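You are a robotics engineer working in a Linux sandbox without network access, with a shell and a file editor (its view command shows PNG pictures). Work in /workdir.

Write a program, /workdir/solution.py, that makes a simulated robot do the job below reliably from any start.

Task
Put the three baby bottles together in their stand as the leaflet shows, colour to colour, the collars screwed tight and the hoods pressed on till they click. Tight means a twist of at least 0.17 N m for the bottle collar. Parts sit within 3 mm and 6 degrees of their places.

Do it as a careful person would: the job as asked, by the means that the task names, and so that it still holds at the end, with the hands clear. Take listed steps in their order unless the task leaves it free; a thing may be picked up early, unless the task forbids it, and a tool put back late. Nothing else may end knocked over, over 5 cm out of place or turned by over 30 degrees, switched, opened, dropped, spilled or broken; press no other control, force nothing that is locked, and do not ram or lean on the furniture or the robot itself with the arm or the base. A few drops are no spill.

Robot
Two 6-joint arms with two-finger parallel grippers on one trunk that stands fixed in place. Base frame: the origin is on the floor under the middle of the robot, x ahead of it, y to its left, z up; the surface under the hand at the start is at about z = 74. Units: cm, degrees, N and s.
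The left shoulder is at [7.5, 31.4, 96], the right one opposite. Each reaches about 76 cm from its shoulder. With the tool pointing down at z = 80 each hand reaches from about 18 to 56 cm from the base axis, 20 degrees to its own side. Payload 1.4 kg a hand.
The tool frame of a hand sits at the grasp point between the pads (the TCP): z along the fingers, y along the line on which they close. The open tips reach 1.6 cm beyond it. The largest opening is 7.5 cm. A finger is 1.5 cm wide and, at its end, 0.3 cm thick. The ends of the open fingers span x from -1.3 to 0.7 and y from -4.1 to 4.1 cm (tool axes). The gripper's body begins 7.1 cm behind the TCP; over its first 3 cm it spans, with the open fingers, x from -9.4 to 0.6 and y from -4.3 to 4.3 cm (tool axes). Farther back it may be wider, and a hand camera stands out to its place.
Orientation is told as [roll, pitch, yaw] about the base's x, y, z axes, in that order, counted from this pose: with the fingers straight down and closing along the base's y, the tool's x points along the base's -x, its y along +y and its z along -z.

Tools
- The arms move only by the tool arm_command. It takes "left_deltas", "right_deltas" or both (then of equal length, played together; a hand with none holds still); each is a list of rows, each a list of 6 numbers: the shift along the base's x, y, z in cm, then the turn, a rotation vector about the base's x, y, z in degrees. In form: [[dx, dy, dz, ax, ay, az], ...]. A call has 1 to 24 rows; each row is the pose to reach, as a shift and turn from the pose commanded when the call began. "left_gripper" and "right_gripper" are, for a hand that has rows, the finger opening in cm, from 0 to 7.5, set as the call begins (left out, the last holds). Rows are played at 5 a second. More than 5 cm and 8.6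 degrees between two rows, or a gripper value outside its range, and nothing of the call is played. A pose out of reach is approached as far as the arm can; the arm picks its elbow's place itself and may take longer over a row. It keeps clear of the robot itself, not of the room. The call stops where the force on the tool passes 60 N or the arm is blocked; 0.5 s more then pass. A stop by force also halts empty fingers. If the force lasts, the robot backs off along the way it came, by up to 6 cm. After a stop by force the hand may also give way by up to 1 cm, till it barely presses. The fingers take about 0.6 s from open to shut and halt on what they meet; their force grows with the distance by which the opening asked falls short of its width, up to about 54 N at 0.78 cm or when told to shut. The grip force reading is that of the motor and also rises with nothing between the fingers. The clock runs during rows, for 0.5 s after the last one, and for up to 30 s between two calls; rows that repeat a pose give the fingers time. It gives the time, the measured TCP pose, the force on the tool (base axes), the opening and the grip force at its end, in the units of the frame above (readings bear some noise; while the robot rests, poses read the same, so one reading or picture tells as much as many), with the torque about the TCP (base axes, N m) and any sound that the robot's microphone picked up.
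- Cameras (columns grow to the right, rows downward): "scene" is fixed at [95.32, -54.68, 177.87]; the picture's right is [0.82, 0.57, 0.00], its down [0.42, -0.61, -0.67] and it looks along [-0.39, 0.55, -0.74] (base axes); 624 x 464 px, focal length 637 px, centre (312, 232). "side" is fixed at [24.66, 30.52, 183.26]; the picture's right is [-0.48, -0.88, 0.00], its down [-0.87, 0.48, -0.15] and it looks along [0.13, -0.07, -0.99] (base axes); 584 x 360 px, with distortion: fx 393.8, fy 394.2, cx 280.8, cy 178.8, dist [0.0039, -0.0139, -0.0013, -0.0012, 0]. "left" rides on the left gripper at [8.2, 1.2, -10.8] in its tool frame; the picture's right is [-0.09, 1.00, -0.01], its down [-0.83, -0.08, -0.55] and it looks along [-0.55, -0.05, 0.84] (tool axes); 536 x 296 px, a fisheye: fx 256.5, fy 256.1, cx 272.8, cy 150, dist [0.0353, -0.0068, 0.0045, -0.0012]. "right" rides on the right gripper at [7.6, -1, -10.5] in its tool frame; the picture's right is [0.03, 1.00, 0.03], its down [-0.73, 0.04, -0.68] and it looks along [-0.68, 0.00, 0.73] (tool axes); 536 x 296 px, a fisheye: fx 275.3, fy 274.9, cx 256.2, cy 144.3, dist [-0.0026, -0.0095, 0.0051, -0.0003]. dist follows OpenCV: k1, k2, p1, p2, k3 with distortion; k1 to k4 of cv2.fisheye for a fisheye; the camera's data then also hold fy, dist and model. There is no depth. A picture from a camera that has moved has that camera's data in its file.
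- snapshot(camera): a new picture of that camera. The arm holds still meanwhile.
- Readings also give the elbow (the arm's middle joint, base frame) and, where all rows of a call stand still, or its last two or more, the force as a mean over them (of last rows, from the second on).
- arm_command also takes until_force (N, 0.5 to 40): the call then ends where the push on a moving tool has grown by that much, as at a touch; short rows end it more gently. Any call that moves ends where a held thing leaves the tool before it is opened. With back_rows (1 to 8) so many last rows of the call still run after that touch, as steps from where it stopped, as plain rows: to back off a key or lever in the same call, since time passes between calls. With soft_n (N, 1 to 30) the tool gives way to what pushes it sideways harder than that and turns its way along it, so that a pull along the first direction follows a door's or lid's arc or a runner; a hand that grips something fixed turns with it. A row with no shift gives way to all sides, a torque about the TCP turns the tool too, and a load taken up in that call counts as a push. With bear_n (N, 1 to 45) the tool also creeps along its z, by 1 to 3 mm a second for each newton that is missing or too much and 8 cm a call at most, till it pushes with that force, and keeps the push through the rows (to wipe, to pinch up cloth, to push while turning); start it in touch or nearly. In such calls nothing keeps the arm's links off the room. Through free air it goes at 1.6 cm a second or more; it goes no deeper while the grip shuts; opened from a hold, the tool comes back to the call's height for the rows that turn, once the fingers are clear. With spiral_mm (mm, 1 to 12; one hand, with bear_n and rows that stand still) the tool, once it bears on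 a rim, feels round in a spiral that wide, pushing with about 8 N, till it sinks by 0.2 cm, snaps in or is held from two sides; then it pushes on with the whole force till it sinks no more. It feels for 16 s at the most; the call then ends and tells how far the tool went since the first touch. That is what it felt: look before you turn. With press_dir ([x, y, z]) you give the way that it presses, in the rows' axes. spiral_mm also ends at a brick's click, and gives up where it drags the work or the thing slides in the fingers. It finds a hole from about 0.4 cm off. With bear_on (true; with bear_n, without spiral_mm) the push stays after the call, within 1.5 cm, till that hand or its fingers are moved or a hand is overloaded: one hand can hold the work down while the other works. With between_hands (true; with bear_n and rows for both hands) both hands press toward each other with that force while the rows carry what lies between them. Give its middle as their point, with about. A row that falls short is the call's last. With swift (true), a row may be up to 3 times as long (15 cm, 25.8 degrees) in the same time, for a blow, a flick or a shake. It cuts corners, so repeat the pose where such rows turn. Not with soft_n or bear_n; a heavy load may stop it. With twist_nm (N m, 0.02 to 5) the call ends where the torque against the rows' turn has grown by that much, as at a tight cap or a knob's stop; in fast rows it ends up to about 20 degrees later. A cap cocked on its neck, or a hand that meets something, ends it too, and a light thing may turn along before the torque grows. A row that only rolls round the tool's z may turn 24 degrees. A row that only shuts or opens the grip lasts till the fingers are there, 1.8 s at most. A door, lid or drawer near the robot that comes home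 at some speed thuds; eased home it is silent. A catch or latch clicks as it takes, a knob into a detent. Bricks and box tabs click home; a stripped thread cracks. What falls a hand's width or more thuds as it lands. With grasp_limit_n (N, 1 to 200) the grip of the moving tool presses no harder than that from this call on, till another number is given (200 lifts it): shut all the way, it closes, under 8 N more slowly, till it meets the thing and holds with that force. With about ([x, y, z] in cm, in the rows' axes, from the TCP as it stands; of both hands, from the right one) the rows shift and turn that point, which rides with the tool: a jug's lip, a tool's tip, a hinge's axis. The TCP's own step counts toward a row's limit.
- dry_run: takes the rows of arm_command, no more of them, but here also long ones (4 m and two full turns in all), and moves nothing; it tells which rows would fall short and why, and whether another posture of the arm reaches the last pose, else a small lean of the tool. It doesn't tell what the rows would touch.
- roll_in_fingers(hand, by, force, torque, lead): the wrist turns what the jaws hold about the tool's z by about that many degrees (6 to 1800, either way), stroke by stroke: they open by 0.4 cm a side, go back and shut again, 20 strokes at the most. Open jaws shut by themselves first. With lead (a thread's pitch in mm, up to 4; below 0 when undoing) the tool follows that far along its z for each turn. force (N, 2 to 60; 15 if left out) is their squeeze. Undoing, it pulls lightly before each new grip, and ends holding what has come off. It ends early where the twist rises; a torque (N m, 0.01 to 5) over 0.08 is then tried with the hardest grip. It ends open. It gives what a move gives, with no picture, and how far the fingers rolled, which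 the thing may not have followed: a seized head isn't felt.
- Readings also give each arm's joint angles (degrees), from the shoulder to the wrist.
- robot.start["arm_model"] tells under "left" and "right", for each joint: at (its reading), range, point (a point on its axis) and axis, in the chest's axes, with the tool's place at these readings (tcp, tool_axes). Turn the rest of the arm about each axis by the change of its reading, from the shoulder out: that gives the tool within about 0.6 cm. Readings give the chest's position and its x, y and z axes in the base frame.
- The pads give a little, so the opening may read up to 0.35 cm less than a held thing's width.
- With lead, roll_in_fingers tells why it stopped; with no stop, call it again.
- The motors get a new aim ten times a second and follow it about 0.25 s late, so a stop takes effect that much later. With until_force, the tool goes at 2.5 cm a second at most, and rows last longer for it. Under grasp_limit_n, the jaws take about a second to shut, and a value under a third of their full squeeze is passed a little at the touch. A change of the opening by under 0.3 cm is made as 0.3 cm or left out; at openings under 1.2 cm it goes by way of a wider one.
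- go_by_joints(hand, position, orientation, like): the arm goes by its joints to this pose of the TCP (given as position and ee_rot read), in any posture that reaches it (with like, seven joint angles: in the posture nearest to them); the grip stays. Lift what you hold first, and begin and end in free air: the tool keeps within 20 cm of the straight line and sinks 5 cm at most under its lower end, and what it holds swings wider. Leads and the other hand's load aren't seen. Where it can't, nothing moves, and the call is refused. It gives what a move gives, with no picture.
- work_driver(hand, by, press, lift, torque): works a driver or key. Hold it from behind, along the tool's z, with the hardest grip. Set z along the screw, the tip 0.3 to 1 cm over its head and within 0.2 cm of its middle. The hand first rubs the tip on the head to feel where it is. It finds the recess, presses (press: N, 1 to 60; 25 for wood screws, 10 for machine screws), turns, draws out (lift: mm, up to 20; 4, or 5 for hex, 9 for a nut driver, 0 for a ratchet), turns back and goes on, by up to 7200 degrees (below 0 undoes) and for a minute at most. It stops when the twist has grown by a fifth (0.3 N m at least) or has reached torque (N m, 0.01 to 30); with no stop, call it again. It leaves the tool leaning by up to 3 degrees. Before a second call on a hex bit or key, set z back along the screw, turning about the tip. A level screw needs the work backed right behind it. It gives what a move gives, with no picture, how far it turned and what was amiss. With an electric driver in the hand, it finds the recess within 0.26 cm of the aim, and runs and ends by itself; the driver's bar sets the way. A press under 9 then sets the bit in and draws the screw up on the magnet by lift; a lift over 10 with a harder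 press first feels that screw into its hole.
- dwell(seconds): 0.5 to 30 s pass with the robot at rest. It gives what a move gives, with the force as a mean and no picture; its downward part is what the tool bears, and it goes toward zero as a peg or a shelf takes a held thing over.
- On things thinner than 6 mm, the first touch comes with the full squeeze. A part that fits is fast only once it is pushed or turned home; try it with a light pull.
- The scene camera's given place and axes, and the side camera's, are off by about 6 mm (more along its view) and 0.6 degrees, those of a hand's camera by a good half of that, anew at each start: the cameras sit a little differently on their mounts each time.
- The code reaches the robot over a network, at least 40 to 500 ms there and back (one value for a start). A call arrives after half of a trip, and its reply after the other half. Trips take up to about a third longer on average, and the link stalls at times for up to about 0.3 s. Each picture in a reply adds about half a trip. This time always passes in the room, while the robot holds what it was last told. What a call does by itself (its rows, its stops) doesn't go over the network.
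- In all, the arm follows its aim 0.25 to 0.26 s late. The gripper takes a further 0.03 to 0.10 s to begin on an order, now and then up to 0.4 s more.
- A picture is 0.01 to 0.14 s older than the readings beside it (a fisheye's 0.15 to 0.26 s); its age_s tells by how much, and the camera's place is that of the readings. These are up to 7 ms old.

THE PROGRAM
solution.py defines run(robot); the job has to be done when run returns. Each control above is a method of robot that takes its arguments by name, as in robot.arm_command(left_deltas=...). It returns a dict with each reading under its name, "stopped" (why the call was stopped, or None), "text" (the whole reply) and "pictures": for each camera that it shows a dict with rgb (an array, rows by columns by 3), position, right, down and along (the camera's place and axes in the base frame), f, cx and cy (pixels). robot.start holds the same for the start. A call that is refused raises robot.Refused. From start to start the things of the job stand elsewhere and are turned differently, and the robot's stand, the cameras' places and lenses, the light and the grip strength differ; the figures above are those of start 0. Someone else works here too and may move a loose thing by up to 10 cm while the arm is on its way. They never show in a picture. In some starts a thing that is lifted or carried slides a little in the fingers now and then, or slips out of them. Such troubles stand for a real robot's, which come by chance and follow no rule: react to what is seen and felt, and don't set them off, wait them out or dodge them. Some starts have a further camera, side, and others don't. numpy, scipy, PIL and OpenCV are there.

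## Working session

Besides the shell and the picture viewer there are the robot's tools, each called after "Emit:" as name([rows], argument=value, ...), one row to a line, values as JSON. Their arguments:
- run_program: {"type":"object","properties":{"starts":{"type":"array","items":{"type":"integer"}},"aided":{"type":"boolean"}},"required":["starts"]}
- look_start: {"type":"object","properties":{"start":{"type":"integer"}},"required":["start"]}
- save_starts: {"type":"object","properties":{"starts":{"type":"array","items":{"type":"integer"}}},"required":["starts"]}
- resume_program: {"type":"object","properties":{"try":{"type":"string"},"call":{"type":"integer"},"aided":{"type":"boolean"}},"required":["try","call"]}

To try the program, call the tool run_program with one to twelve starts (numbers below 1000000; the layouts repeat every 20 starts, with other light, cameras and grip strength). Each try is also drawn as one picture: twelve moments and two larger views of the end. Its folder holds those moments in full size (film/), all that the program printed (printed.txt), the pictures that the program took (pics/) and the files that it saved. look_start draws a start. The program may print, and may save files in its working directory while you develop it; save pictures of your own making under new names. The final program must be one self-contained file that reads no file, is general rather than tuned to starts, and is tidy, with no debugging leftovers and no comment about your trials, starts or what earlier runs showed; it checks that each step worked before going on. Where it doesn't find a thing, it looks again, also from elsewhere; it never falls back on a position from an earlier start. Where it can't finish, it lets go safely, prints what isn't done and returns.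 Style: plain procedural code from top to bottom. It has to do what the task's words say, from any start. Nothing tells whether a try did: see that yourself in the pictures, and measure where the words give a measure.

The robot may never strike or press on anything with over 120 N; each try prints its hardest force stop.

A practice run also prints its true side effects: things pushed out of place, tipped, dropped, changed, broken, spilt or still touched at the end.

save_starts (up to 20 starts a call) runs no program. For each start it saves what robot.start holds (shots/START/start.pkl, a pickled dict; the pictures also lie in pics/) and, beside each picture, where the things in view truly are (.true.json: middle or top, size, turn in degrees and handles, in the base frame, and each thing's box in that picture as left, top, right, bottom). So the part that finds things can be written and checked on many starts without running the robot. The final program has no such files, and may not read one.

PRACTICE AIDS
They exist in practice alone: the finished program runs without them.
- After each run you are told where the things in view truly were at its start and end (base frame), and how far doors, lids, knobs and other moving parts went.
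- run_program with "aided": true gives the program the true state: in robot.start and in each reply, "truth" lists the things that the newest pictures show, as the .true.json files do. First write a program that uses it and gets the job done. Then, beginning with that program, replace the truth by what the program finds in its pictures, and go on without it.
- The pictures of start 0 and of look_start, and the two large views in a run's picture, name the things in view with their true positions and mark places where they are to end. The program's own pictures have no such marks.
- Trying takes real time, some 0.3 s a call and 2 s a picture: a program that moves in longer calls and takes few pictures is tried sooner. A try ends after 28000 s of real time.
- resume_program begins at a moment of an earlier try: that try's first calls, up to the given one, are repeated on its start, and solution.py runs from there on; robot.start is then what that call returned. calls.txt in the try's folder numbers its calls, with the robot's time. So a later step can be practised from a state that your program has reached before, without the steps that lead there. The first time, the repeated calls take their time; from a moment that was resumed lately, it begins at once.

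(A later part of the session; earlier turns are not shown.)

```bash
cd /workdir && cat src/g_work.py
```

```text
# ================================================================ taking and setting down

def name(thing):
    return "the %s %s" % (thing["colour"], thing["kind"])


def the_stand():
    return next(thing for thing in THINGS if thing["kind"] == "stand")


def placed_parts():
    return [thing for stack in STACKS.values() for thing in stack]


def loose_parts():
    return [thing for thing in THINGS if thing["kind"] != "stand" and not among(thing, placed_parts())]


def rides(thing):
    """Whether a part is on a bottle, and so goes wherever that goes."""
    return thing["kind"] != "bottle" and among(thing, placed_parts())


def lost_things():
    return [thing for thing in THINGS if not thing["shown"] and not rides(thing)]


def seat(colour, kind):
    """Where a part belongs: over the hole of that colour, in line with the parts already there."""
    stand = the_stand()
    hole = stand["at"] + stand["axes"][:, 0] * stand["holes"][colour]
    below = [thing for thing in STACKS[colour] if not thing["holder"] and kind not in ("bottle", thing["kind"])]
    tops = [thing["at"] + thing["axes"][:, 2] * (SEAT["vent"] - SEAT[thing["kind"]]) for thing in below]
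    centre = hole if not tops else np.mean(tops[1:], axis=0) if kind == "collar" else tops[-1]
    return np.r_[centre[:2], SEAT[kind]]


def over_seat(thing):
    return world_pose(thing)[0][2] - SEAT[thing["kind"]]


def restack(colour):
    """Take the parts of a hole to stand upright in it again, wherever its play has left them."""
    stack, hole = STACKS[colour], seat(colour, "bottle")
    for thing in stack:
        raised_by = max(0, 0.42 - thing.get("turned", THREAD) * THREAD_LEAD)
        put_thing(thing, np.r_[hole[:2], SEAT[thing["kind"]] + raised_by], np.eye(3),
                  [0.05, 0.05, 0.12 if raised_by else 0.05, 0.008, 0.008, 0])
    loosen(stack, hole, [0.13, 0.13, 0.02, 0.006, 0.006, 0])
    loosen([the_stand()] + placed_parts(), the_stand()["at"], [0.05, 0.05, 0, 0, 0, 0.003])


def note_grip(hand, thing):
    """From now on a part rides with the hand, whose jaws have centred it."""
    grip = grip_of(thing, hand_pose(hand))
    along = grip["axes"][:, 2]
    put_thing(thing, grip["at"] * [1, 0, 1], swing(along, unit(along * [1, 0, 1])) @ grip["axes"],
              [0.1, 0.08, 0.1, 0.012, 0.02, 0.012], hand)
    thing.update(usual=0.75, width=0)


def take_hold(hand, thing, yaw, pitch):
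    """From close by: put the open jaws around a part and shut them on it."""
    _, width, _, force = GRIP[thing["kind"]]
    go(hand, *grasp_pose(thing, yaw, pitch), speed=1.5)
    look(hand)
    if thing["seen"] is False and not thing.get("crooked"):
        raise Trouble("%s is not between the jaws" % name(thing))
    settle(hand, *grasp_pose(thing, yaw, pitch), 0.15)
    set_jaws(hand, 0, force)
    thing["crooked"] = False
    if not 0.5 * width < jaw_width(hand) < width + 0.4:
        raise Trouble("the jaws did not shut on %s" % name(thing))
    note_grip(hand, thing)
    if not still_held(hand, thing):
        thing.update(holder=None, shown=False)
        raise Trouble("%s is not in the jaws" % name(thing))


def still_held(hand, thing):
    """Look at what the hand holds, and find it anew if it has slid in the fingers."""
    if jaw_width(hand) < EMPTY:
        return False
    if thing["kind"] in SOFT and abs(jaw_width(hand) - thing["width"]) > 0.15:
        thing.update(width=jaw_width(hand), softness=0.05,
                     squash=np.clip((jaw_width(hand) + 0.08) / GRIP[thing["kind"]][1], 0.65, 0.98))
    loosen(held_by(hand), PAD, [0.01, 0.01, 0.03, 0.002, 0.005, 0], grip_axes(thing))
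    shot = look(hand)
    there = (thing["seen"] and thing["match"] > thing["usual"] - 0.1) or find_in_hand(shot, thing) or thing["seen"]
    thing["usual"] = thing["match"]
    return there


def leave_crooked(thing, colour):
    """Take a part to lie somehow on its place, from where it has to be picked up again."""
    put_thing(thing, seat(colour, thing["kind"]) + 0.3 * UP, np.eye(3), [0.2, 0.2, 0.2, 0.01, 0.01, 0])
    thing["crooked"] = True


def check_hold(hand, thing):
    """Make sure that a part is still held. If it has slipped out, it is lost, or it lies on the place below."""
    if still_held(hand, thing) or jaw_width(hand) > EMPTY:
        return
    for each in held_by(hand):
        at = world_pose(each)[0]
        each.update(holder=None, shown=False)
        for colour in [] if rides(each) else COLOURS:
            if np.linalg.norm((at - seat(colour, "bottle"))[:2]) < 1.3:
                leave_crooked(each, colour)
    raise Trouble("%s has slipped out" % name(thing))


def reach_for(hand, thing, yaw, pitch):
    """Go to a part, see that it and its neighbours are still there, and take hold of it."""
    park(OTHER[hand])
    thing["grasp_yaws"].append(yaw)
    point, axes = grasp_pose(thing, yaw, pitch)
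    back = (6.5 if thing["kind"] == "bottle" else 4.5) * unit(UP - axes[:, 2])
    ARM[hand]["open"] = GRIP[thing["kind"]][2]
    travel(hand, point + back, axes, ARM[hand]["open"])
    look(hand)
    for other in [] if thing.get("crooked") else [thing] + loose_parts():
        if other["seen"] is False and np.linalg.norm(other["at"] - thing["at"]) < 16:
            raise Trouble("%s is not where it was" % name(other))
    point, axes = grasp_pose(thing, yaw, pitch)
    settle(hand, point + back, axes, 0.35)
    take_hold(hand, thing, yaw, pitch)


def pick(hand, thing, yaw, pitch):
    reach_for(hand, thing, yaw, pitch)
    rise(hand, lift_height(thing))
    check_hold(hand, thing)
    thing["grasp_yaws"] = []


def put_down(hand, thing):
    """Stand the held part on a free spot of the table that the left hand reaches with ease."""
    spots = np.array([[x, y, 0.0] for x in range(29, 48, 2) for y in range(-16, 32, 2)])
    free = distances(hand, spots + UP)
    costs = (np.maximum(np.linalg.norm((spots - SHOULDER["left"])[:, :2], axis=1) - 44, 0) / 3
             + np.maximum(7 - free, 0) + np.linalg.norm(spots - world_pose(thing)[0], axis=1) / 30)
    costs += sum(2 * (np.linalg.norm(spots - spot, axis=1) < 3) for spot in thing["spots"])
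    choices = []
    for k in [k for k in np.argsort(costs) if free[k] > 3.8][:30]:
        yaws, hand_costs = yaw_costs(hand, thing, spots[k], lift_height(thing))
        choices.append((costs[k] + hand_costs.min(), k, yaws[hand_costs.argmin()]))
    for cost, k, yaw in sorted(choices):
        if cost < np.inf and easy_to_take(["left"], {**thing, "at": spots[k], "axes": np.eye(3)}, 22):
            break
    else:
        raise Trouble("there is no free spot for %s" % name(thing))
    thing["spots"].append(spots[k])
    travel(hand, *carry_pose(thing, spots[k] + 2.5 * UP, yaw))
    check_hold(hand, thing)
    go(hand, *carry_pose(thing, spots[k], yaw), speed=1.0)
    at = world_pose(thing)[0]
    set_jaws(hand, GRIP[thing["kind"]][2])
    put_thing(thing, at * [1, 1, 0], np.eye(3), [0.2, 0.2, 0.01, 0.002, 0.002, 0])
    rise(hand, lift_height(thing))
    look(hand)


def bring_nearer(thing):
    choices = [(*grasp, hand) for hand in HANDS for grasp in grasps(hand, thing, 54)]
    if not choices:
        raise Trouble("%s is out of reach" % name(thing))
    _, yaw, pitch, hand = min(choices)
    pick(hand, thing, yaw, pitch)
    put_down(hand, thing)


def clear_behind_stand():
    """Bring nearer the small parts that the bottles would be in the way of."""
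    for thing in THINGS:
        if thing["shown"] and thing["kind"] in SMALL and not easy_to_take(HANDS, thing, 46):
            bring_nearer(thing)


def seat_yaws(thing, grip, colour):
    """The left hand's yaws and their costs for putting a part in its place in this grip."""
    return yaw_costs("left", grip, seat(colour, thing["kind"]), WAY_DOWN[thing["kind"]][0], STACKS[colour] + [thing])


def pitch_limit(thing, colour):
    """The most that the hand may lean with a part, in degrees: the usual limit, or more if its place is too far for that."""
    pitches = np.arange(MOST_PITCH[thing["kind"]], 59, 4)
    costs = np.array([seat_yaws(thing, grip_of(thing, grasp_pose(thing, 0, pitch)), colour)[1].min()
                      for pitch in np.radians(pitches)])
    return pitches[np.argmax(costs <= costs.min() + 1)]


def fetch(thing, colour):
    """Get a part into the left hand, in a grip with which it can go to its place."""
    kind = thing["kind"]
    if not thing["shown"]:
        raise Trouble("%s cannot be found" % name(thing))
    if thing["holder"] == "left" and seat_yaws(thing, thing, colour)[1].min() < np.inf:
        return
    if thing["holder"]:
        put_down(thing["holder"], thing)
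    if thing.get("crooked") and kind in SMALL:
        bring_nearer(thing)  # on the table it comes upright
    for _ in range(3):
        choices = []
        for cost, yaw, pitch in grasps("left", thing, pitch_limit(thing, colour)):
            yaws, costs = seat_yaws(thing, grip_of(thing, grasp_pose(thing, yaw, pitch)), colour)
            if kind == "collar":
                cost += 3 * max(0, 1.6 - np.ptp(widest_sweep(yaws, costs)))
            choices.append((cost + costs.min(), yaw, pitch))
        cost, yaw, pitch = min(choices, default=(np.inf, 0, 0))
        if cost < np.inf:
            return pick("left", thing, yaw, pitch)
        bring_nearer(thing)
    raise Trouble("%s cannot be brought within reach" % name(thing))


def check_stand():
    """While the stand is empty it may have been moved. If the last picture didn't show it well, have it looked for once."""
    stand = the_stand()
    stand["doubted"] = not placed_parts() and stand["match"] < 0.7 and not stand.get("doubted")
    if stand["doubted"]:
        stand["shown"] = False
        raise Trouble("the stand does not show where it was")


def lower(thing, colour):
    """Carry the left hand's part over its place and bring it down, lining it up on the way."""
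    kind = thing["kind"]
    first, centred, entered, last = WAY_DOWN[kind]
    yaws, costs = seat_yaws(thing, thing, colour)
    if costs.min() == np.inf:
        raise Trouble("%s cannot go to its place in this grip" % name(thing))
    yaw = yaws[np.argmin(costs + 0.6 * tried(yaws, thing["seat_yaws"]))]
    ahead = ASIDE[len(thing["seat_yaws"]) % len(ASIDE)]

    def pose(height):
        return carry_pose(thing, seat(colour, kind) + about(2, yaw) @ [ahead, 0, height], yaw)

    if kind != "bottle":
        restack(colour)
    travel("left", *pose(first))
    check_hold("left", thing)
    check_stand()
    thing["seat_yaws"].append(yaw)
    if kind == "collar" and not STACKS[colour][-1]["seen"]:
        check_seated(STACKS[colour][-1], colour)
        go("left", *pose(first))
    settle("left", *pose(first), 0.25, thing["at"])
    go("left", *swung_up("left", *pose(centred + 0.3), 0.6), speed=1.2)
    for count in range(4):
        check_hold("left", thing)
        point, axes = swung_up("left", *pose(centred), 0.6)
        if count and np.linalg.norm((point + axes @ thing["at"] - world_pose(thing)[0]) * [1, 1, 0.5]) < 0.12:
            break
        settle("left", point, axes, 0.08, thing["at"])
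    try:
        if kind == "teat":
            set_jaws("left", ROUND_TEAT)
        settle("left", *swung_up("left", *pose(centred), entered - centred), 0.11, thing["at"], SHOULDER_ONLY)
    except Trouble:
        if kind != "teat":  # held so lightly, a teat may drop the last few millimetres
            raise
    if last < entered:
        go("left", *pose(last), speed=0.7)
    if kind in ("bottle", "vent"):
        check_hold("left", thing)
    if kind in ("bottle", "vent", "collar"):
        check_down(thing, STUCK[kind])


def check_down(thing, highest):
    """If the left hand's part has met a rim on its way down, take it up again."""
    if over_seat(thing) > highest:
        rise("left", WAY_DOWN[thing["kind"]][0] - over_seat(thing))
        raise Trouble("%s does not go down" % name(thing))


def let_go(thing, colour):
    """Open the left hand on a part that is in its place."""
    set_jaws("left", GRIP[thing["kind"]][2])
    if not among(thing, STACKS[colour]):
        STACKS[colour].append(thing)
    restack(colour)


def check_seated(thing, colour):
    """Rise from a part that was let go, and see whether it sits as it should; if not, it counts as loose again."""
    top = STACKS[colour][-1]
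    for height in (min(lift_height(thing) + 1, 6.5), 1.5, -3):
        rise("left", height)
        loosen([top], top["at"], [0.1, 0.1, 0.05, 0.04, 0.04, 0])
        look("left")
        sits = (top["seen"] and np.abs(top["at"] - seat(colour, top["kind"])).max() < 0.4
                and top["axes"][2, 2] > np.cos(np.radians(7)))
        restack(colour)
        if sits:
            thing["seat_yaws"] = []
            return
    if thing is top:
        STACKS[colour].pop()
        DONE.discard((thing["kind"], colour))
        leave_crooked(thing, colour)
    raise Trouble("%s does not sit in its place" % name(thing))


# ================================================================ collars and hoods

def stroke(collar, colour):
    """Turn the held collar clockwise as far as the hand can, bearing down on it. Gives the yaw to start from again."""
    at = np.r_[seat(colour, "collar")[:2], world_pose(collar)[0][2]]
    low, high = widest_sweep(*yaw_costs("left", collar, at, 0, STACKS[colour]))
    path = [joints_for("left", *carry_pose(collar, at, yaw)) for yaw in np.arange(hand_yaw("left"), low, -np.radians(6))]
    path = list(itertools.takewhile(lambda q: q is not None, path))
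    play_aims("left", in_rows("left", [bearing_down("left", q, 8) for q in path], 2.0))
    press("left", 0)
    collar["turned"] += 6 * len(path)
    return high


def start_thread(collar, colour):
    """Bring the held collar onto its bottle and turn it till it has sunk over the neck."""
    collar["turned"] = 0
    lower(collar, colour)
    high = stroke(collar, colour)
    check_down(collar, STUCK_AFTER_STROKE)
    STACKS[colour].append(collar)
    return high


def screw_down(collar, colour, high):
    """Run the held collar down its thread, stroke by stroke, till the bottle turns with it."""
    for _ in range(18):
        if collar["turned"] > THREAD:
            return
        at, pitch = np.r_[seat(colour, "collar")[:2], world_pose(collar)[0][2]], grip_pitch(collar)
        back = [joints_for("left", *carry_pose(collar, at, yaw)) for yaw in np.arange(hand_yaw("left"), high, np.radians(7))]
        let_go(collar, colour)
        follow("left", [q for q in back if q is not None])
        take_hold("left", collar, high, pitch)
        high = stroke(collar, colour)
    raise Trouble("%s does not take its thread" % name(collar))


def brace_pose(foot):
    """The right hand's pose, level, with its jaws deep around a bottle whose foot is here."""
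    axes = tool_axes(bearing("right", foot), np.pi / 2)
    return foot + 3.5 * UP + 0.3 * axes[:, 2], axes


def meeting_place(bottle):
    """Where both hands can work on the bottle in the left one: its foot, and the left hand's sweep."""
    points, choices = hand_points("right", 7.5), []
    for foot in map(np.array, itertools.product(range(26, 42, 3), range(6, 34, 4), (10.0, 13.0, 16.0))):
        point, axes = brace_pose(foot)
        cost = sum(pose_cost("right", (point - back * axes[:, 2], axes), 0, points, held_by("left")) for back in (0, 7))
        if cost < np.inf and distances("left", foot[None])[0] > 5:
            choices.append((cost + np.linalg.norm(foot - [30, 20, 10]) / 10, len(choices), foot))
    for _, _, foot in sorted(choices):
        low, high = widest_sweep(*yaw_costs("left", bottle, foot, 0))
        if high - low > 1.0:
            return foot, low, high
    raise Trouble("there is no room for both hands at %s" % name(bottle))


def twist(bottle, low):
    """Turn the left hand about the bottle in short steps. True once the twist is that of a tight collar."""
    point, axes = hand_pose("left")
    centre, along = world_pose(bottle)
    angle, most, felt = 0, hand_yaw("left") - low, 0
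    while angle < most:
        angle += np.radians(3.5 if felt < 0.25 else 1.2)
        spin = turn(-angle * along[:, 2])
        q = joints_for("left", centre + spin @ (point - centre), spin @ axes)
        if q is None:
            break
        play_aims("left", in_rows("left", [q] * 3, 2.0))
        felt = wrench("left")[5]
        if felt > TIGHT:
            take_reading(LINK["robot"].dwell(seconds=1.0))
            if wrench("left")[5] > TIGHT - 0.08:
                return True
    return False


def lift_by_collar(collar, colour):
    """Lift a bottle out of its hole by the collar that the left hand holds."""
    stack = STACKS[colour]
    for thing in stack[:3]:
        put_thing(thing, collar["at"] + collar["axes"][:, 2] * (SEAT[thing["kind"]] - SEAT["collar"]),
                  collar["axes"], [0.03, 0.03, 0.05, 0.003, 0.003, 0.003], "left")
    loosen(stack, PAD, [0.03, 0.03, 0.03, 0.02, 0.02, 0.02])
    DONE.discard(("bottle", colour))
    rise("left", WAY_DOWN["bottle"][0])
    check_hold("left", collar)
    if not still_held("left", stack[0]):
        stack.pop()
        restack(colour)
        DONE.add(("bottle", colour))
        raise Trouble("%s has not taken its thread" % name(collar))


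def tighten(collar, colour):
    """The bottle spins in its hole, so the right hand holds it in the air against the left one's twist."""
    bottle = STACKS[colour][0]
    foot, low, high = meeting_place(bottle)
    travel("left", *carry_pose(bottle, foot, high))
    check_hold("left", bottle)
    go("left", *carry_pose(bottle, foot, high), within=0.2, lever=bottle["at"])
    point, axes = brace_pose(world_pose(bottle)[0])
    travel("right", point - 7 * axes[:, 2], axes, 7.5)
    settle("right", point - 7 * axes[:, 2], axes, 0.2)
    try:
        go("right", point, axes, speed=1.5, within=0.15)
        for _ in range(7):
            set_jaws("right", 0, 35)
            if not 3.9 < jaw_width("right") < 5.4:
                raise Trouble("the right hand did not shut on %s" % name(bottle))
            tight = twist(bottle, low)
            press("left", 0)
            if tight:
                DONE.add(("collar", colour))
                return
            set_jaws("right", 7.5)
            back = [joints_for("left", *carry_pose(bottle, foot, yaw)) for yaw in np.arange(hand_yaw("left"), high, 0.12)]
            follow("left", [q for q in back if q is not None])
        raise Trouble("%s did not come tight" % name(collar))
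    finally:
        set_jaws("right", 7.5)
        go("right", point - 7 * axes[:, 2], axes, speed=2.0)
        park("right")
        loosen(STACKS[colour], PAD, [0.05, 0.03, 0.05, 0.02, 0.03, 0.02])


def press_till_click(forces, clicks):
    """Press with one force after another, till there is a new click or the hand finds nothing to press on."""
    lowest = hand_pose("left")[0][2] - 1.5
    for force in forces:
        if LINK["clicks"] == clicks and hand_pose("left")[0][2] > lowest - 0.03 * force:
            press("left", force)
    press("left", 0)


def press_home(hood, colour, clicks):
    """Press on the hood's top with the fingertips, harder and harder, till it clicks."""
    top, tip, points = hood["at"] + PROFILE["hood"][-1, 1] * UP, np.array([0.5, 0, FINGER[0, 0]]), hand_points("left", 2.0)
    poses = [(top - axes @ tip, axes) for axes in
             (tool_axes(bearing("left", top), pitch) for pitch in np.radians(np.arange(10, 50, 4)))]
    costs = [pose_cost("left", pose, 2, points, STACKS[colour]) + k / 3 for k, pose in enumerate(poses)]
    point, axes = poses[np.argmin(costs)]
    travel("left", point + 1.2 * UP, axes)
    set_jaws("left", 2.0)
    go("left", point + 0.3 * UP, axes, within=0.12)
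    press_till_click((4, 8, 13, 18, 24, 30, 36, 42, 48, 54), clicks)
    go("left", point + 2 * UP, axes, speed=1.0)
    set_jaws("left", GRIP["hood"][2])
    restack(colour)
    if LINK["clicks"] == clicks:
        check_seated(hood, colour)
        raise Trouble("%s did not click" % name(hood))
```

```bash
cd /workdir && cat src/h_job.py; cat dev/run_dev.py; cat dev/mk.sh dev/final.sh
```

```text
# ================================================================ the job

def survey():
    """Pictures of the table from the high poses of both hands, swung a little differently each time."""
    aside = (0, 7, -7, 3, -3, 10, -10)[LINK["surveys"] % 7]
    LINK["surveys"] += 1
    shots = []
    for hand in HANDS:
        park(OTHER[hand])
        for swivel, *rest in SURVEY[hand]:
            pose = high_pose(hand, swivel + aside, *rest)
            if joints_for(hand, *pose) is not None:
                travel(hand, *pose, None if held_by(hand) else 7.5)
                shots.append(take_shot(hand))
    return shots


def find_all():
    """Look over the table till the place of every thing is known, three times at the most."""
    if not placed_parts():
        the_stand()["shown"] = False
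    for _ in range(3):
        shots = survey()
        for thing, votes in zip(THINGS, review(shots)):
            if votes <= 0 and among(thing, loose_parts()) and not thing["holder"]:
                thing["shown"] = False
        find_lost(shots)
        if not lost_things():
            return
    if not the_stand()["shown"]:
        raise Trouble("the stand cannot be found")


def next_part(kind, colour):
    """The part of that kind for a bottle; of the teats, which are all alike, the one at hand or the nearest."""
    fitting = [thing for thing in STACKS[colour] + loose_parts() if thing["kind"] == kind and thing["colour"] in (colour, "tan")]
    return min(fitting, key=lambda thing: (not among(thing, STACKS[colour]), not thing["holder"], not thing.get("crooked"),
                                           np.linalg.norm(thing["at"] - SHOULDER["left"])))


def fit_collar(collar, colour):
    if among(collar, STACKS[colour]):
        _, _, pitch = min(grasps("left", collar, pitch_limit(collar, colour)), default=(0, 0, 0.5))
        grip = grip_of(collar, grasp_pose(collar, 0, pitch))
        reach_for("left", collar, widest_sweep(*seat_yaws(collar, grip, colour))[1], pitch)
        high = stroke(collar, colour)
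    else:
        fetch(collar, colour)
        high = start_thread(collar, colour)
    screw_down(collar, colour, high)
    lift_by_collar(collar, colour)
    tighten(collar, colour)


def fit_hood(hood, colour):
    """Set a hood on lightly, since it would tilt between the pads under a hard push, and then press it home."""
    clicks = LINK["clicks"]
    if not among(hood, STACKS[colour]):
        fetch(hood, colour)
        lower(hood, colour)
        press_till_click((3, 7), clicks)
        if LINK["clicks"] == clicks:
            check_down(hood, STUCK["hood"])
        let_go(hood, colour)
        if LINK["clicks"] > clicks:
            return rise("left", lift_height(hood))
        check_seated(hood, colour)
    press_home(hood, colour, clicks)


def fit_part(kind, colour):
    """Do one of the leaflet's steps for one bottle, from wherever an earlier go at it has left off."""
    thing = next_part(kind, colour)
    if kind == "collar":
        fit_collar(thing, colour)
    elif kind == "hood":
        fit_hood(thing, colour)
    else:
        fetch(thing, colour)
        lower(thing, colour)
        let_go(thing, colour)
        check_seated(thing, colour)
    DONE.add((kind, colour))


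def free_hands():
    """See what the hands hold, and get the empty ones open and up."""
    for hand in HANDS:
        if held_by(hand):
            check_hold(hand, held_by(hand)[0])
        elif hand_pose(hand)[0][2] < 21:
            set_jaws(hand, ARM[hand]["open"])
            travel(hand, *raised(hand, hand_pose(hand), 22, 0))


def steps_left():
    return [(kind, colour) for kind in SEAT for colour in COLOURS if (kind, colour) not in DONE]


def work():
    """Go on with the job from the present state of things."""
    free_hands()
    if not the_stand()["shown"] or not any(thing["holder"] or thing.get("crooked") for thing in THINGS):
        find_all()
    for hand in HANDS:
        if held_by(hand) and not among(next_part(*steps_left()[0]), held_by(hand)):
            put_down(hand, held_by(hand)[0])
    if not placed_parts() and not any(thing["holder"] for thing in THINGS):
        clear_behind_stand()
    while steps_left():
        fit_part(*steps_left()[0])


def withdraw(hand):
    """Set down whatever a hand still holds, and take it clear."""
    for _ in range(4):
        try:
            for thing in held_by(hand)[:1]:
                put_down(hand, next((each for each in held_by(hand) if each["kind"] == "bottle"), thing))
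            return park(hand)
        except (Trouble, LINK["robot"].Refused) as trouble:
            print("The %s hand is not clear: %s." % (hand, trouble))


def run(robot):
    begin(robot)
    for hand in HANDS:
        observe_fingers(take_shot(hand))
    failed = []
    while steps_left() and failed.count(steps_left()[0]) < 9:
        try:
            work()
        except (Trouble, robot.Refused) as trouble:
            print("Trying again: %s." % trouble)
            failed += steps_left()[:1]
    for hand in HANDS:
        withdraw(hand)
    for kind, colour in steps_left():
        print("Not done: the %s of the %s bottle." % (kind, colour))
_run,_work=run,work
def run(robot):
  g=globals(); g['print']=lambda *a:log('NOTE',*a)
  try:
    if 'STATE' in g:
        import base64,zlib; keep={k:g[k] for k in('take_shot','observe_fingers','work')}
        def first():
            g.update(keep)
            if g.get('FRESH'): return work()
            while steps_left(): fit_part(*steps_left()[0])
        g.update(begin=lambda r:restore(zlib.decompress(base64.b64decode(STATE)),robot),take_shot=lambda h:0,observe_fingers=lambda s:0,work=first); _run(robot)
    else: _run(Tap(robot))
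    log('DONE' if not steps_left() else 'NOTE unfinished','real %.0f'%(time.time()-DEV['t0']))
  except Exception: log(traceback.format_exc()[-900:])
  finally: save(); del g['print']
#!/bin/bash
cd /workdir; cat src/[a-y]_*.py dev/hooks.py "$@" > solution.py; python3 -c "import ast;ast.parse(open('solution.py').read())"
#!/bin/bash
cd /workdir; python3 - <<'P'
import glob,ast
s='\n\n\n'.join(open(f).read().strip('\n') for f in sorted(glob.glob('src/[a-y]_*.py')))+'\n'
ast.parse(s); open('solution.py','w').write(s); print(len(s.split('\n')),'lines; longest',max(map(len,s.split('\n'))))
P
```

```bash
cd /workdir && cat src/d_see.py
```

```text
# ================================================================ pictures

def project(shot, points):
    """Pixels of points given in a hand camera's frame."""
    radius = np.hypot(points[..., 0], points[..., 1]) + 1e-9
    angle = np.arctan2(radius, points[..., 2])
    scale = angle * np.polyval(np.r_[shot["dist"][::-1], 1], angle ** 2) / radius
    return points[..., :2] * scale[..., None] * [shot["f"], shot["fy"]] + [shot["cx"], shot["cy"]]


def rays(shot, pixels):
    """Unit rays of pixels, in a hand camera's frame."""
    plane = (np.asarray(pixels, float) - [shot["cx"], shot["cy"]]) / [shot["f"], shot["fy"]]
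    bent = np.linalg.norm(plane, axis=-1, keepdims=True) + 1e-9
    angle = bent
    for _ in range(5):
        angle = bent / np.polyval(np.r_[shot["dist"][::-1], 1], angle ** 2)
    return np.concatenate([plane / bent * np.sin(angle), np.cos(angle)], axis=-1)


def sample(image, pixels):
    flat = pixels.astype(np.float32).reshape(len(pixels), -1, 2)
    values = cv2.remap(image, flat[..., 0], flat[..., 1], cv2.INTER_LINEAR,
                       borderMode=cv2.BORDER_REPLICATE)
    return values.reshape(pixels.shape[:-1] + image.shape[2:])


def picture_pose(picture):
    u, _, v = np.linalg.svd(np.c_[picture["right"], picture["down"], picture["along"]])
    return np.array(picture["position"], float), u @ v


def take_shot(hand):
    """A picture of a hand's camera, with the arm's state when it was taken."""
    arm = ARM[hand]
    shot = dict(LINK["robot"].snapshot(camera=hand)["pictures"][hand])
    place, axes = picture_pose(shot)
    tool = axes @ arm["mount"][1].T
    q = inverse(hand, place - tool @ arm["mount"][0], tool)
    q = arm["q"] if q is None else q
    shot.update(hand=hand, q=q, torques=weight_torques(hand, q), play=arm["play"].copy(),
                opening=jaw_width(hand))
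    return develop(shot)


def develop(shot):
    """Add the colour and edge images that the fits work on."""
    lab = cv2.cvtColor(shot["rgb"].astype(np.float32) / 255, cv2.COLOR_RGB2Lab)
    smooth = cv2.GaussianBlur(lab * np.float32([0.8, 1, 1]), (0, 0), 0.7)
    gx = cv2.Scharr(smooth, cv2.CV_32F, 1, 0) / 32
    gy = cv2.Scharr(smooth, cv2.CV_32F, 0, 1) / 32
    xx, yy, xy = (gx * gx).sum(2), (gy * gy).sum(2), (gx * gy).sum(2)
    grain = cv2.GaussianBlur(np.dstack([xx - yy, 2 * xy]) / (xx + yy + 4)[..., None], (0, 0), 0.8)
    shot.update(lab=lab, smooth=smooth, grain=grain, free=free_view(shot))
    return shot


def camera_pose(shot, holder=None, cal=None):
    """The camera's place and axes: in the table frame, or in its own hand's if that is the holder."""
    arm = ARM[shot["hand"]]
    cal = arm["cal"] if cal is None else cal
    place = arm["mount"][0] + cal[MOUNT][:3]
    axes = turn(cal[MOUNT][3:]) @ arm["mount"][1]
    if holder:
        return place, axes
    point, tool = true_hand(shot["hand"], cal, shot["q"], shot["torques"], shot["play"])
    return point + tool @ place, tool @ axes


def camera_jacobian(shot, holder):
    """Shift and turn of the camera per unit of each calibration value."""
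    key = ("jacobian", holder)
    if key not in shot:
        cal = ARM[shot["hand"]]["cal"]
        place, axes = camera_pose(shot, holder)
        columns = []
        for change in np.eye(len(cal)) * 1e-4:
            new_place, new_axes = camera_pose(shot, holder, cal + change)
            spin = new_axes @ axes.T
            columns.append(np.r_[new_place - place, spin[2, 1], spin[0, 2], spin[1, 0]] / 1e-4)
        shot[key] = np.array(columns).T
    return shot[key]


def free_view(shot):
    """Where the picture is not taken up by the hand itself."""
    place, axes = camera_pose(shot, shot["hand"])
    taken = np.zeros(shot["rgb"].shape[:2], np.uint8)
    for corners in hand_hulls(shot["opening"]):
        share = np.linspace(0, 1, 9)[:, None, None, None]
        points = (corners[:, None] * share + corners[None] * (1 - share)).reshape(-1, 3)
        pixels = np.round(project(shot, (points - place) @ axes)).astype(np.int32)
        cv2.fillConvexPoly(taken, cv2.convexHull(pixels), 1)
    taken = cv2.dilate(taken, np.ones((5, 5), np.uint8))
    taken[:4] = taken[-4:] = taken[:, :4] = taken[:, -4:] = 1
    return taken == 0


def in_view(shot, points):
    """Which points in the camera's frame are in the picture and not behind the hand."""
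    pixels = np.clip(np.round(project(shot, points)), 0, np.array(shot["free"].shape[::-1]) - 1).astype(int)
    return shot["free"][pixels[..., 1], pixels[..., 0]] & (unit(points)[..., 2] > 0.52)


def hand_hulls(opening):
    """Corners of the fingers' sections and of the gripper's body, in the tool frame."""
    hulls = []
    for side, pair in itertools.product((-1, 1), zip(FINGER, FINGER[1:])):
        hulls.append(np.array([[x, side * (opening / 2 + y), z] for z, far, *faces in pair
                               for x in (FINGER_BACK, far) for y in faces]))
    wide = max(opening / 2 + FINGER[-1, 3], 4.3)
    return hulls + [np.array(list(itertools.product((-9.4, FINGER_BACK), (-wide, wide), (-11, -6.1))))]


# ================================================================ outlines of the parts

def circle(radius, height, step):
    """Points of a level circle, their tangents and their outward directions."""
    count = max(12, int(2 * np.pi * radius / step))
    angles = (np.arange(count) + 0.5) * 2 * np.pi / count
    out = np.c_[np.cos(angles), np.sin(angles), np.zeros(count)]
    return out * radius + height * UP, np.cross(UP, out), out


def hidden_by(profile, points, eye, grow):
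    """Which points a round part hides from the eye; all in that part's frame."""
    low, high = profile[:, 1].min(), profile[:, 1].max()
    reach = np.hypot(profile[:, 0].max(), (high - low) / 2)
    towards = eye - points
    distance = np.linalg.norm(towards, axis=1, keepdims=True)
    towards = towards / distance
    nearest = ((UP * (low + high) / 2 - points) * towards).sum(1, keepdims=True)
    along = np.clip(nearest + np.linspace(-reach, reach, int(reach * 12)), 0.05, distance)
    probes = points[:, None] + along[..., None] * towards[:, None]
    wall = np.interp(probes[..., 2], profile[1:-1, 1], profile[1:-1, 0])
    return ((probes[..., 2] > low - grow) & (probes[..., 2] < high + grow)
            & (np.hypot(probes[..., 0], probes[..., 1]) < wall + grow)).any(1)


def round_outline(kind, eye, step):
    """Points, tangents and outward normals of the edges that the eye sees on a round part."""
    profile = PROFILE[kind]
    edges = np.diff(profile, axis=0)
    normals = unit(np.c_[edges[:, 1], -edges[:, 0]])
    away, side = np.hypot(eye[0], eye[1]) + 1e-9, np.arctan2(eye[1], eye[0])
    pieces = []
    for k, ((radius, height), edge, normal) in enumerate(zip(profile, edges, normals)):
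        cosine = (radius * normal[0] - normal[1] * (eye[2] - height)) / (normal[0] * away + 1e-9)
        if abs(cosine) < 1:
            for angle in (side + np.arccos(cosine), side - np.arccos(cosine)):
                out = np.array([np.cos(angle), np.sin(angle), 0])
                start, run = radius * out + height * UP, edge[0] * out + edge[1] * UP
                count = int(np.linalg.norm(np.cross(run, unit(eye - start))) / step + 0.5)
                share = (np.arange(count)[:, None] + 0.5) / max(count, 1)
                pieces.append((start + share * run, np.tile(unit(run), (count, 1)),
                               np.tile(normal[0] * out + normal[1] * UP, (count, 1))))
        if k and edges[k - 1, 0] * edge[1] > edges[k - 1, 1] * edge[0]:
            points, tangents, out = circle(radius, height, step)
            below, above = (n[0] * out + n[1] * UP for n in (normals[k - 1], normal))
            a, b = (((eye - points) * n).sum(1, keepdims=True) for n in (below, above))
            rim = (a * b < 0)[:, 0]
            pieces.append((points[rim], tangents[rim], unit(below * abs(b) + above * abs(a))[rim]))
    for radius, height, on_top in MARKINGS[kind]:
        points, tangents, out = circle(radius, height, step)
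        shown = (unit(eye - points) * (UP if on_top else out)).sum(1) > 0.2
        pieces.append((points[shown], tangents[shown], out[shown]))
    points, tangents, out = (np.concatenate(column) for column in zip(*pieces))
    shown = ~hidden_by(profile, points, eye, -0.05)
    return points[shown], tangents[shown], out[shown]


def stand_outline(eye, step):
    """The rims of the stand's holes and its outline."""
    pieces = []
    for k in (-1, 0, 1):
        points, tangents, out = circle(HOLE_RADIUS, STAND_SIZE[2], step)
        pieces.append((points + [k * HOLE_PITCH, 0, 0], tangents, out))
    for axis, sign in itertools.product((0, 1), (-1, 1)):
        out, along = sign * np.eye(3)[axis], np.eye(3)[1 - axis]
        places = np.arange(0.4 - STAND_SIZE[1 - axis], STAND_SIZE[1 - axis] - 0.3, 1.5 * step)[:, None]
        height = 0 if eye @ out > STAND_SIZE[axis] else STAND_SIZE[2]
        pieces.append((out * STAND_SIZE[axis] + places * along + height * UP,
                       np.tile(along, (len(places), 1)), np.tile(out, (len(places), 1))))
    return [np.concatenate(column) for column in zip(*pieces)]


def finger_outline(opening):
    """The outer edge, the tip and the inner edge of both open fingers, in the tool frame."""
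    pieces = []
    for side in (-1, 1):
        outer = [[FINGER_BACK, side * (opening / 2 + y), z] for z, _, _, y in FINGER[:5]]
        inner = [[far, side * (opening / 2 + y), z] for z, far, y, _ in FINGER[:4]]
        tip = [FINGER_BACK, side * opening / 2, FINGER[0, 0]]
        for line, out in ((outer, side), ([tip] + inner, -side)):
            for start, end in zip(np.array(line), np.array(line[1:])):
                count = max(1, int(np.linalg.norm(end - start) / 0.15))
                share = (np.arange(count)[:, None] + 0.5) / count
                pieces.append((start + share * (end - start), np.tile(unit(end - start), (count, 1)),
                               np.tile([0.0, out, 0.0], (count, 1))))
    return [np.concatenate(column) for column in zip(*pieces)]


def seen_from(shot, thing):
    """A thing's origin and axes in the camera's frame; the jaws may have squashed the axes."""
    place, axes = camera_pose(shot, thing["holder"])
    return axes.T @ (thing["at"] - place), axes.T @ np.diag([1, thing["squash"], 1]) @ thing["axes"]


def in_sight(shot, things):
    """The things that could show in this picture, each with its pose in the camera's frame."""
    return [(thing, *seen_from(shot, thing)) for thing in things
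            if thing["shown"] and thing["holder"] in (None, shot["hand"])]


def behind_boxes(shot, points):
    """Which points, in the camera's frame, the stand or the rack hides."""
    place, axes = camera_pose(shot)
    hidden = np.zeros(len(points), bool)
    for origin, box_axes, low, high in BOXES.values():
        eye, towards = (place - origin) @ box_axes, points @ axes.T @ box_axes + 1e-9
        crossings = np.sort([(low + 0.5 - eye) / towards, (high - 0.5 - eye) / towards], axis=0)
        hidden |= np.maximum(crossings[0].max(1), 0) < np.minimum(crossings[1].min(1), 1)
    return hidden


def visible_edges(shot, thing, origin, axes, others):
    """A thing's unhidden edges in the camera's frame, and the share of its outline that they are."""
    eye = -np.linalg.solve(axes, origin)
    step = 2.5 * np.linalg.norm(origin + 2 * axes[:, 2]) / shot["f"]
    points, tangents, out = (stand_outline(eye, step) if thing["kind"] == "stand"
                             else round_outline(thing["kind"], eye, step))
    hung = thing["kind"] == "vent" and not thing["holder"] and thing["at"][2] > 5
    shown = points[:, 2] >= (0 if hung else -np.inf)
    total = max(shown.sum(), 1)
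    points, tangents, out = points @ axes.T + origin, tangents @ axes.T, out @ axes.T
    shown &= in_view(shot, points) & ~behind_boxes(shot, points)
    for other, other_origin, other_axes in others:
        if other is thing or other["kind"] == "stand" or not shown.any():
            continue
        profile = PROFILE[other["kind"]]
        middle = other_origin + other_axes[:, 2] * (profile[0, 1] + profile[-1, 1]) / 2
        near = shown & (np.linalg.norm(np.cross(unit(points), middle), axis=1) < np.ptp(profile[:, 1]) / 2 + 3)
        if near.any():
            into = np.linalg.inv(other_axes)
            shown[near] = ~hidden_by(profile, (points[near] - other_origin) @ into.T, -into @ other_origin, 0.1)
    return points[shown], tangents[shown], out[shown], shown.sum() / total


# ================================================================ fitting outlines to pictures

def edge_pixels(shot, points, tangents, out):
    """Pixels of edge points, the edges' outward normals, and the pixels moved per cm."""
    pixels = project(shot, points)
    slopes = (project(shot, points[:, None] + np.eye(3) * 1e-3) - pixels[:, None]) / 1e-3
    normals = unit(np.einsum("nij,ni->nj", slopes, tangents)[:, ::-1] * [1, -1])
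    across = np.einsum("nij,nj->ni", slopes, normals)
    sign = np.where((across * out).sum(1) < 0, -1, 1)[:, None]
    return pixels, normals * sign, across * sign


def best_shift(shot, pixels, normals, spread):
    """The shift of an outline, within its expected spread, that lays it best on the picture's edges."""
    reach = int(min(3 * np.sqrt(np.linalg.eigvalsh(spread)[1]) + 1, 36))
    stride = 1 + reach // 14
    grid = np.arange(-(reach // stride), reach // stride + 1) * stride
    shifts = np.stack(np.meshgrid(grid, grid), -1).reshape(-1, 2)
    some = slice(None, None, 1 + len(pixels) // 90)
    nx, ny = normals[some].T
    grain = sample(shot["grain"], pixels[some, None] + shifts)
    score = np.einsum("nsk,kn->s", grain, np.array([nx * nx - ny * ny, 2 * nx * ny])) / len(nx)
    unlikely = np.einsum("si,ij,sj->s", shifts, np.linalg.inv(spread + np.eye(2)), shifts)
    return shifts[np.argmax(score - 0.012 * unlikely)]


def find_edges(shot, pixels, normals, reach):
    """Along each normal: the offset of the likeliest edge and its weight."""
    offsets = np.arange(-reach - 1, reach + 1.01, 0.5)
    values = sample(shot["smooth"], pixels[:, None] + offsets[:, None] * normals[:, None])
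    slope = np.linalg.norm(values[:, 2:] - values[:, :-2], axis=2)
    before, middle, after, offsets = slope[:, :-2], slope[:, 1:-1], slope[:, 2:], offsets[2:-2]
    merit = np.where((middle >= before) & (middle > after), middle * np.exp(-0.5 * (offsets / reach) ** 2), 0)
    best = (np.arange(len(pixels)), merit.argmax(1))
    bend = np.minimum((before - 2 * middle + after)[best], -1e-6)
    strength = middle[best] * (merit[best] > 0)
    inner, outer = (values[best[0], np.clip(best[1] + 2 + side, 0, len(offsets) + 3), 0] for side in (-4, 4))
    bloom = 0.85 * (inner - outer) / (inner + outer + 8)  # the brighter side seems to reach farther
    return (offsets[best[1]] + np.clip(0.25 * (before - after)[best] / bend, -0.5, 0.5) - bloom,
            strength ** 2 / (strength ** 2 + 6))


def fit_edges(shot, edges, origin, cov, softness=1e-4):
    """Fit edges to the picture, given the covariance of their shift and turn about origin.

    Blur may make the outline seem larger, and a soft thing may be stretched along the jaws' line; both are fitted too.
    Gives the shift and turn, the information on them, the stretch, and the share of the edges that matched.
    """
    points, tangents, out = edges
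    prior = np.linalg.inv(block_diag(cov + np.eye(6) * 1e-9, BLUR ** 2, softness ** 2))
    arms, jaws = points - origin, ARM[shot["hand"]]["mount"][1][1]
    stretch = np.outer(arms @ jaws, jaws)
    centre = points.mean(0)
    slopes = (project(shot, centre + np.eye(3) * 1e-3) - project(shot, centre)).T / 1e-3
    lever = slopes @ np.c_[np.eye(3), np.cross(np.eye(3), centre - origin).T]
    trust = min(1.0, 30 / len(points)) / 0.35 ** 2
    change = np.zeros(8)
    pixels, normals, _ = edge_pixels(shot, points, tangents, out)
    spread = lever @ cov @ lever.T
    if np.trace(spread) > 0.7:
        shift = best_shift(shot, pixels, normals, spread)
        change[:6] = cov @ lever.T @ np.linalg.solve(spread + 0.1 * np.eye(2), shift)
    for reach in (3.0, 2.5, 2.0, 1.5) if np.trace(spread) > 0.7 else (2.0, 1.5):
        spin = turn(change[3:6]).T
        turned = (arms + change[7] * stretch) @ spin
        pixels, normals, across = edge_pixels(shot, origin + change[:3] + turned, tangents @ spin, out @ spin)
        pixels += change[6] * normals
        miss, weight = find_edges(shot, pixels, normals, reach)
        rows = np.c_[across, np.cross(turned, across), np.ones(len(miss)), (across * stretch).sum(1)]
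        step = np.zeros(8)
        for _ in range(3):
            robust = trust * weight / (1 + ((miss - rows @ step) / (0.35 * reach)) ** 2)
            information = rows.T @ (rows * robust[:, None])
            step = np.linalg.solve(information + prior, rows.T @ (robust * miss) - prior @ change)
        change = change + step
    nx, ny = normals.T
    grain = sample(shot["grain"], pixels)
    aligned = grain[:, 0] * (nx * nx - ny * ny) + grain[:, 1] * 2 * nx * ny
    matched = (np.abs(miss - rows @ step) < 0.9) & (aligned > 0.15)
    glare = ~matched & (sample(shot["lab"], pixels)[:, 0] > 94)
    information = information[:6, :6] - information[:6, 6:] @ np.linalg.solve((information + prior)[6:, 6:], information[6:, :6])
    return change[:6], information, change[7], matched.sum() / max((~glare).sum(), 0.6 * len(glare))


# ================================================================ the estimate

def new_rows(count):
    size = len(BELIEF["cov"])
    BELIEF["cov"] = np.pad(BELIEF["cov"], (0, count))
    return np.arange(size, size + count)


def forget(rows, deviations):
    """Make these values independent of all else, and uncertain by so much."""
    cov = BELIEF["cov"]
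    cov[rows] = 0
    cov[:, rows] = 0
    cov[rows, rows] = np.square(deviations)


def put_thing(thing, at, axes, deviations, holder=None):
    """Say where a thing is taken to be: on the table's frame, or riding in a hand's."""
    thing.update(at=np.array(at, float), axes=axes, holder=holder, shown=True, squash=1, softness=1e-4, usual=0)
    forget(thing["index"], deviations)


def loosen(things, pivot, deviations, axes=np.eye(3)):
    """Allow for these things having shifted along these axes, and turned about them at the pivot, as one."""
    rows = np.concatenate([thing["index"] for thing in things])
    motion = np.vstack([np.block([[axes, np.cross(axes.T, thing["at"] - pivot).T],
                                  [np.zeros((3, 3)), axes]]) for thing in things]) * deviations
    BELIEF["cov"][np.ix_(rows, rows)] += motion @ motion.T


def sensitivity(shot, thing):
    """The rows of the estimate that a thing's look depends on, and how it moves with them."""
    place, axes = camera_pose(shot, thing["holder"])
    camera = camera_jacobian(shot, thing["holder"])
    moved = np.vstack([camera[:3] + np.cross(camera[3:].T, thing["at"] - place).T, camera[3:]])
    rows, slopes = ARM[shot["hand"]]["index"], -moved
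    if "index" in thing:
        rows, slopes = np.r_[rows, thing["index"]], np.c_[slopes, np.eye(6)]
    return rows, np.kron(np.eye(2), axes.T) @ slopes


def absorb(rows, slopes, change, information):
    """Kalman update of arms and things with one fitted outline."""
    cov = BELIEF["cov"]
    link = cov[:, rows] @ slopes.T
    spread = slopes @ link[rows] + np.eye(6) * 1e-9
    step = link @ np.linalg.solve(spread, change)
    cov -= link @ np.linalg.solve(np.eye(6) + information @ spread, information) @ link.T
    cov[:] = (cov + cov.T) / 2
    for arm in ARM.values():
        arm["cal"] += step[arm["index"]]
    for thing in THINGS:
        part = step[thing["index"]]
        thing["at"] = thing["at"] + part[:3]
        thing["axes"] = turn(part[3:]) @ thing["axes"]


def observe(shot, thing):
    """Fit one thing and learn from it. True if it is there, False if not, None if the picture doesn't tell."""
    origin, axes = seen_from(shot, thing)
    if unit(origin + 2 * axes[:, 2])[2] < 0.3:
        return None
    *edges, share = visible_edges(shot, thing, origin, axes, in_sight(shot, THINGS))
    if len(edges[0]) < 14 or share < (0.1 if thing["holder"] else 0.25):
        return None
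    rows, slopes = sensitivity(shot, thing)
    cov = slopes @ BELIEF["cov"][np.ix_(rows, rows)] @ slopes.T
    change, information, stretch, match = fit_edges(shot, edges, origin, cov, thing["softness"])
    if match < 0.6 and not thing["holder"]:
        doubt = np.zeros(len(rows))
        doubt[DRIFT], doubt[-6:-4] = (4 * CALIBRATION_SD[DRIFT]) ** 2, 0.1 ** 2
        wider = fit_edges(shot, edges, origin, cov + slopes * doubt @ slopes.T)
        if wider[-1] > max(0.7, match + 0.25):
            BELIEF["cov"][rows, rows] += doubt
            change, information, stretch, match = wider
    thing["match"] = match
    if match < (0.45 if thing["kind"] == "bottle" or thing["holder"] else 0.55):
        return False if share > 0.6 and match < 0.33 else None
    absorb(rows, slopes, change, information * (0.3 if thing["kind"] == "bottle" else 1))
    thing["squash"] *= 1 + stretch
    return True


def observe_fingers(shot):
    """Learn how the camera sits on the hand from where the open fingers show."""
    fingers = {"kind": "fingers", "at": np.zeros(3), "axes": np.eye(3), "holder": shot["hand"], "squash": 1}
    origin, axes = seen_from(shot, fingers)
    points, tangents, out = (column @ axes.T for column in finger_outline(shot["opening"]))
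    rows, slopes = sensitivity(shot, fingers)
    cov = slopes @ BELIEF["cov"][np.ix_(rows, rows)] @ slopes.T
    fits = []
    for depth in (0, -1, 1, -2, 2):
        shift = unit(origin) * depth * np.sqrt(unit(origin) @ cov[:3, :3] @ unit(origin))
        change, information, _, match = fit_edges(shot, (points + origin + shift, tangents, out), origin + shift, cov)
        fits.append((match, change + np.r_[shift, 0, 0, 0], information))
    match, change, information = max(fits, key=lambda fit: fit[0])
    if match > 0.7:
        absorb(rows, slopes, change, information)
        shot["free"] = free_view(shot)


def look(hand, shot=None):
    """Take a picture and bring the estimate up to date with it."""
    shot = shot or take_shot(hand)
    order = sorted(in_sight(shot, THINGS), key=lambda seen: (
        seen[0]["kind"] == "bottle", np.trace(BELIEF["cov"][np.ix_(seen[0]["index"], seen[0]["index"])]) > 0.1,
        seen[0]["kind"] != "stand", np.linalg.norm(seen[1])))
    for thing in THINGS:
        thing.update(seen=None, match=0)
    for thing, _, _ in order:
        thing["seen"] = observe(shot, thing)
        if thing["kind"] == "stand":
            BOXES["stand"] = (thing["at"], thing["axes"], STAND_SIZE * [-1, -1, 0], STAND_SIZE)
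    return shot


def begin(robot):
    """Set up the arms' state from the first reading, and list the things in the order to search for them."""
    start = robot.start
    for state in (LINK, ARM, THINGS, BOXES, STACKS, DONE):
        state.clear()
    LINK.update(robot=robot, clicks=0, surveys=0)
    STACKS.update({colour: [] for colour in COLOURS})
    BELIEF["cov"] = np.zeros((0, 0))
    for hand in HANDS:
        point = np.array(start[hand + "_position"], float)
        tool = Rotation.from_euler("xyz", start[hand + "_ee_rot"], degrees=True).as_matrix() @ TOOL_DOWN
        place, axes = picture_pose(start["pictures"][hand])
        q = inverse(hand, point, tool)
        ARM[hand] = {"q": q, "aim": q, "open": 7.5, "play": np.zeros(6), "cal": CALIBRATION.copy(),
                     "index": new_rows(len(CALIBRATION)),
                     "mount": (tool.T @ (place - point), tool.T @ axes)}
        forget(ARM[hand]["index"], CALIBRATION_SD)
    heights = [arm["index"][2] for arm in ARM.values()]
    BELIEF["cov"][np.ix_(heights, heights)] += 0.8 ** 2  # the table's height is shared by both arms
    for kind, colour in [*itertools.product(("collar", "hood", "teat", "bottle", "vent"), COLOURS), ("stand", "tan")]:
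        THINGS.append({"kind": kind, "colour": "tan" if kind == "teat" else colour, "index": new_rows(6),
                       "at": np.zeros(3), "axes": np.eye(3), "holder": None, "shown": False,
                       "grasp_yaws": [], "seat_yaws": [], "spots": []})
    take_reading(start)
```

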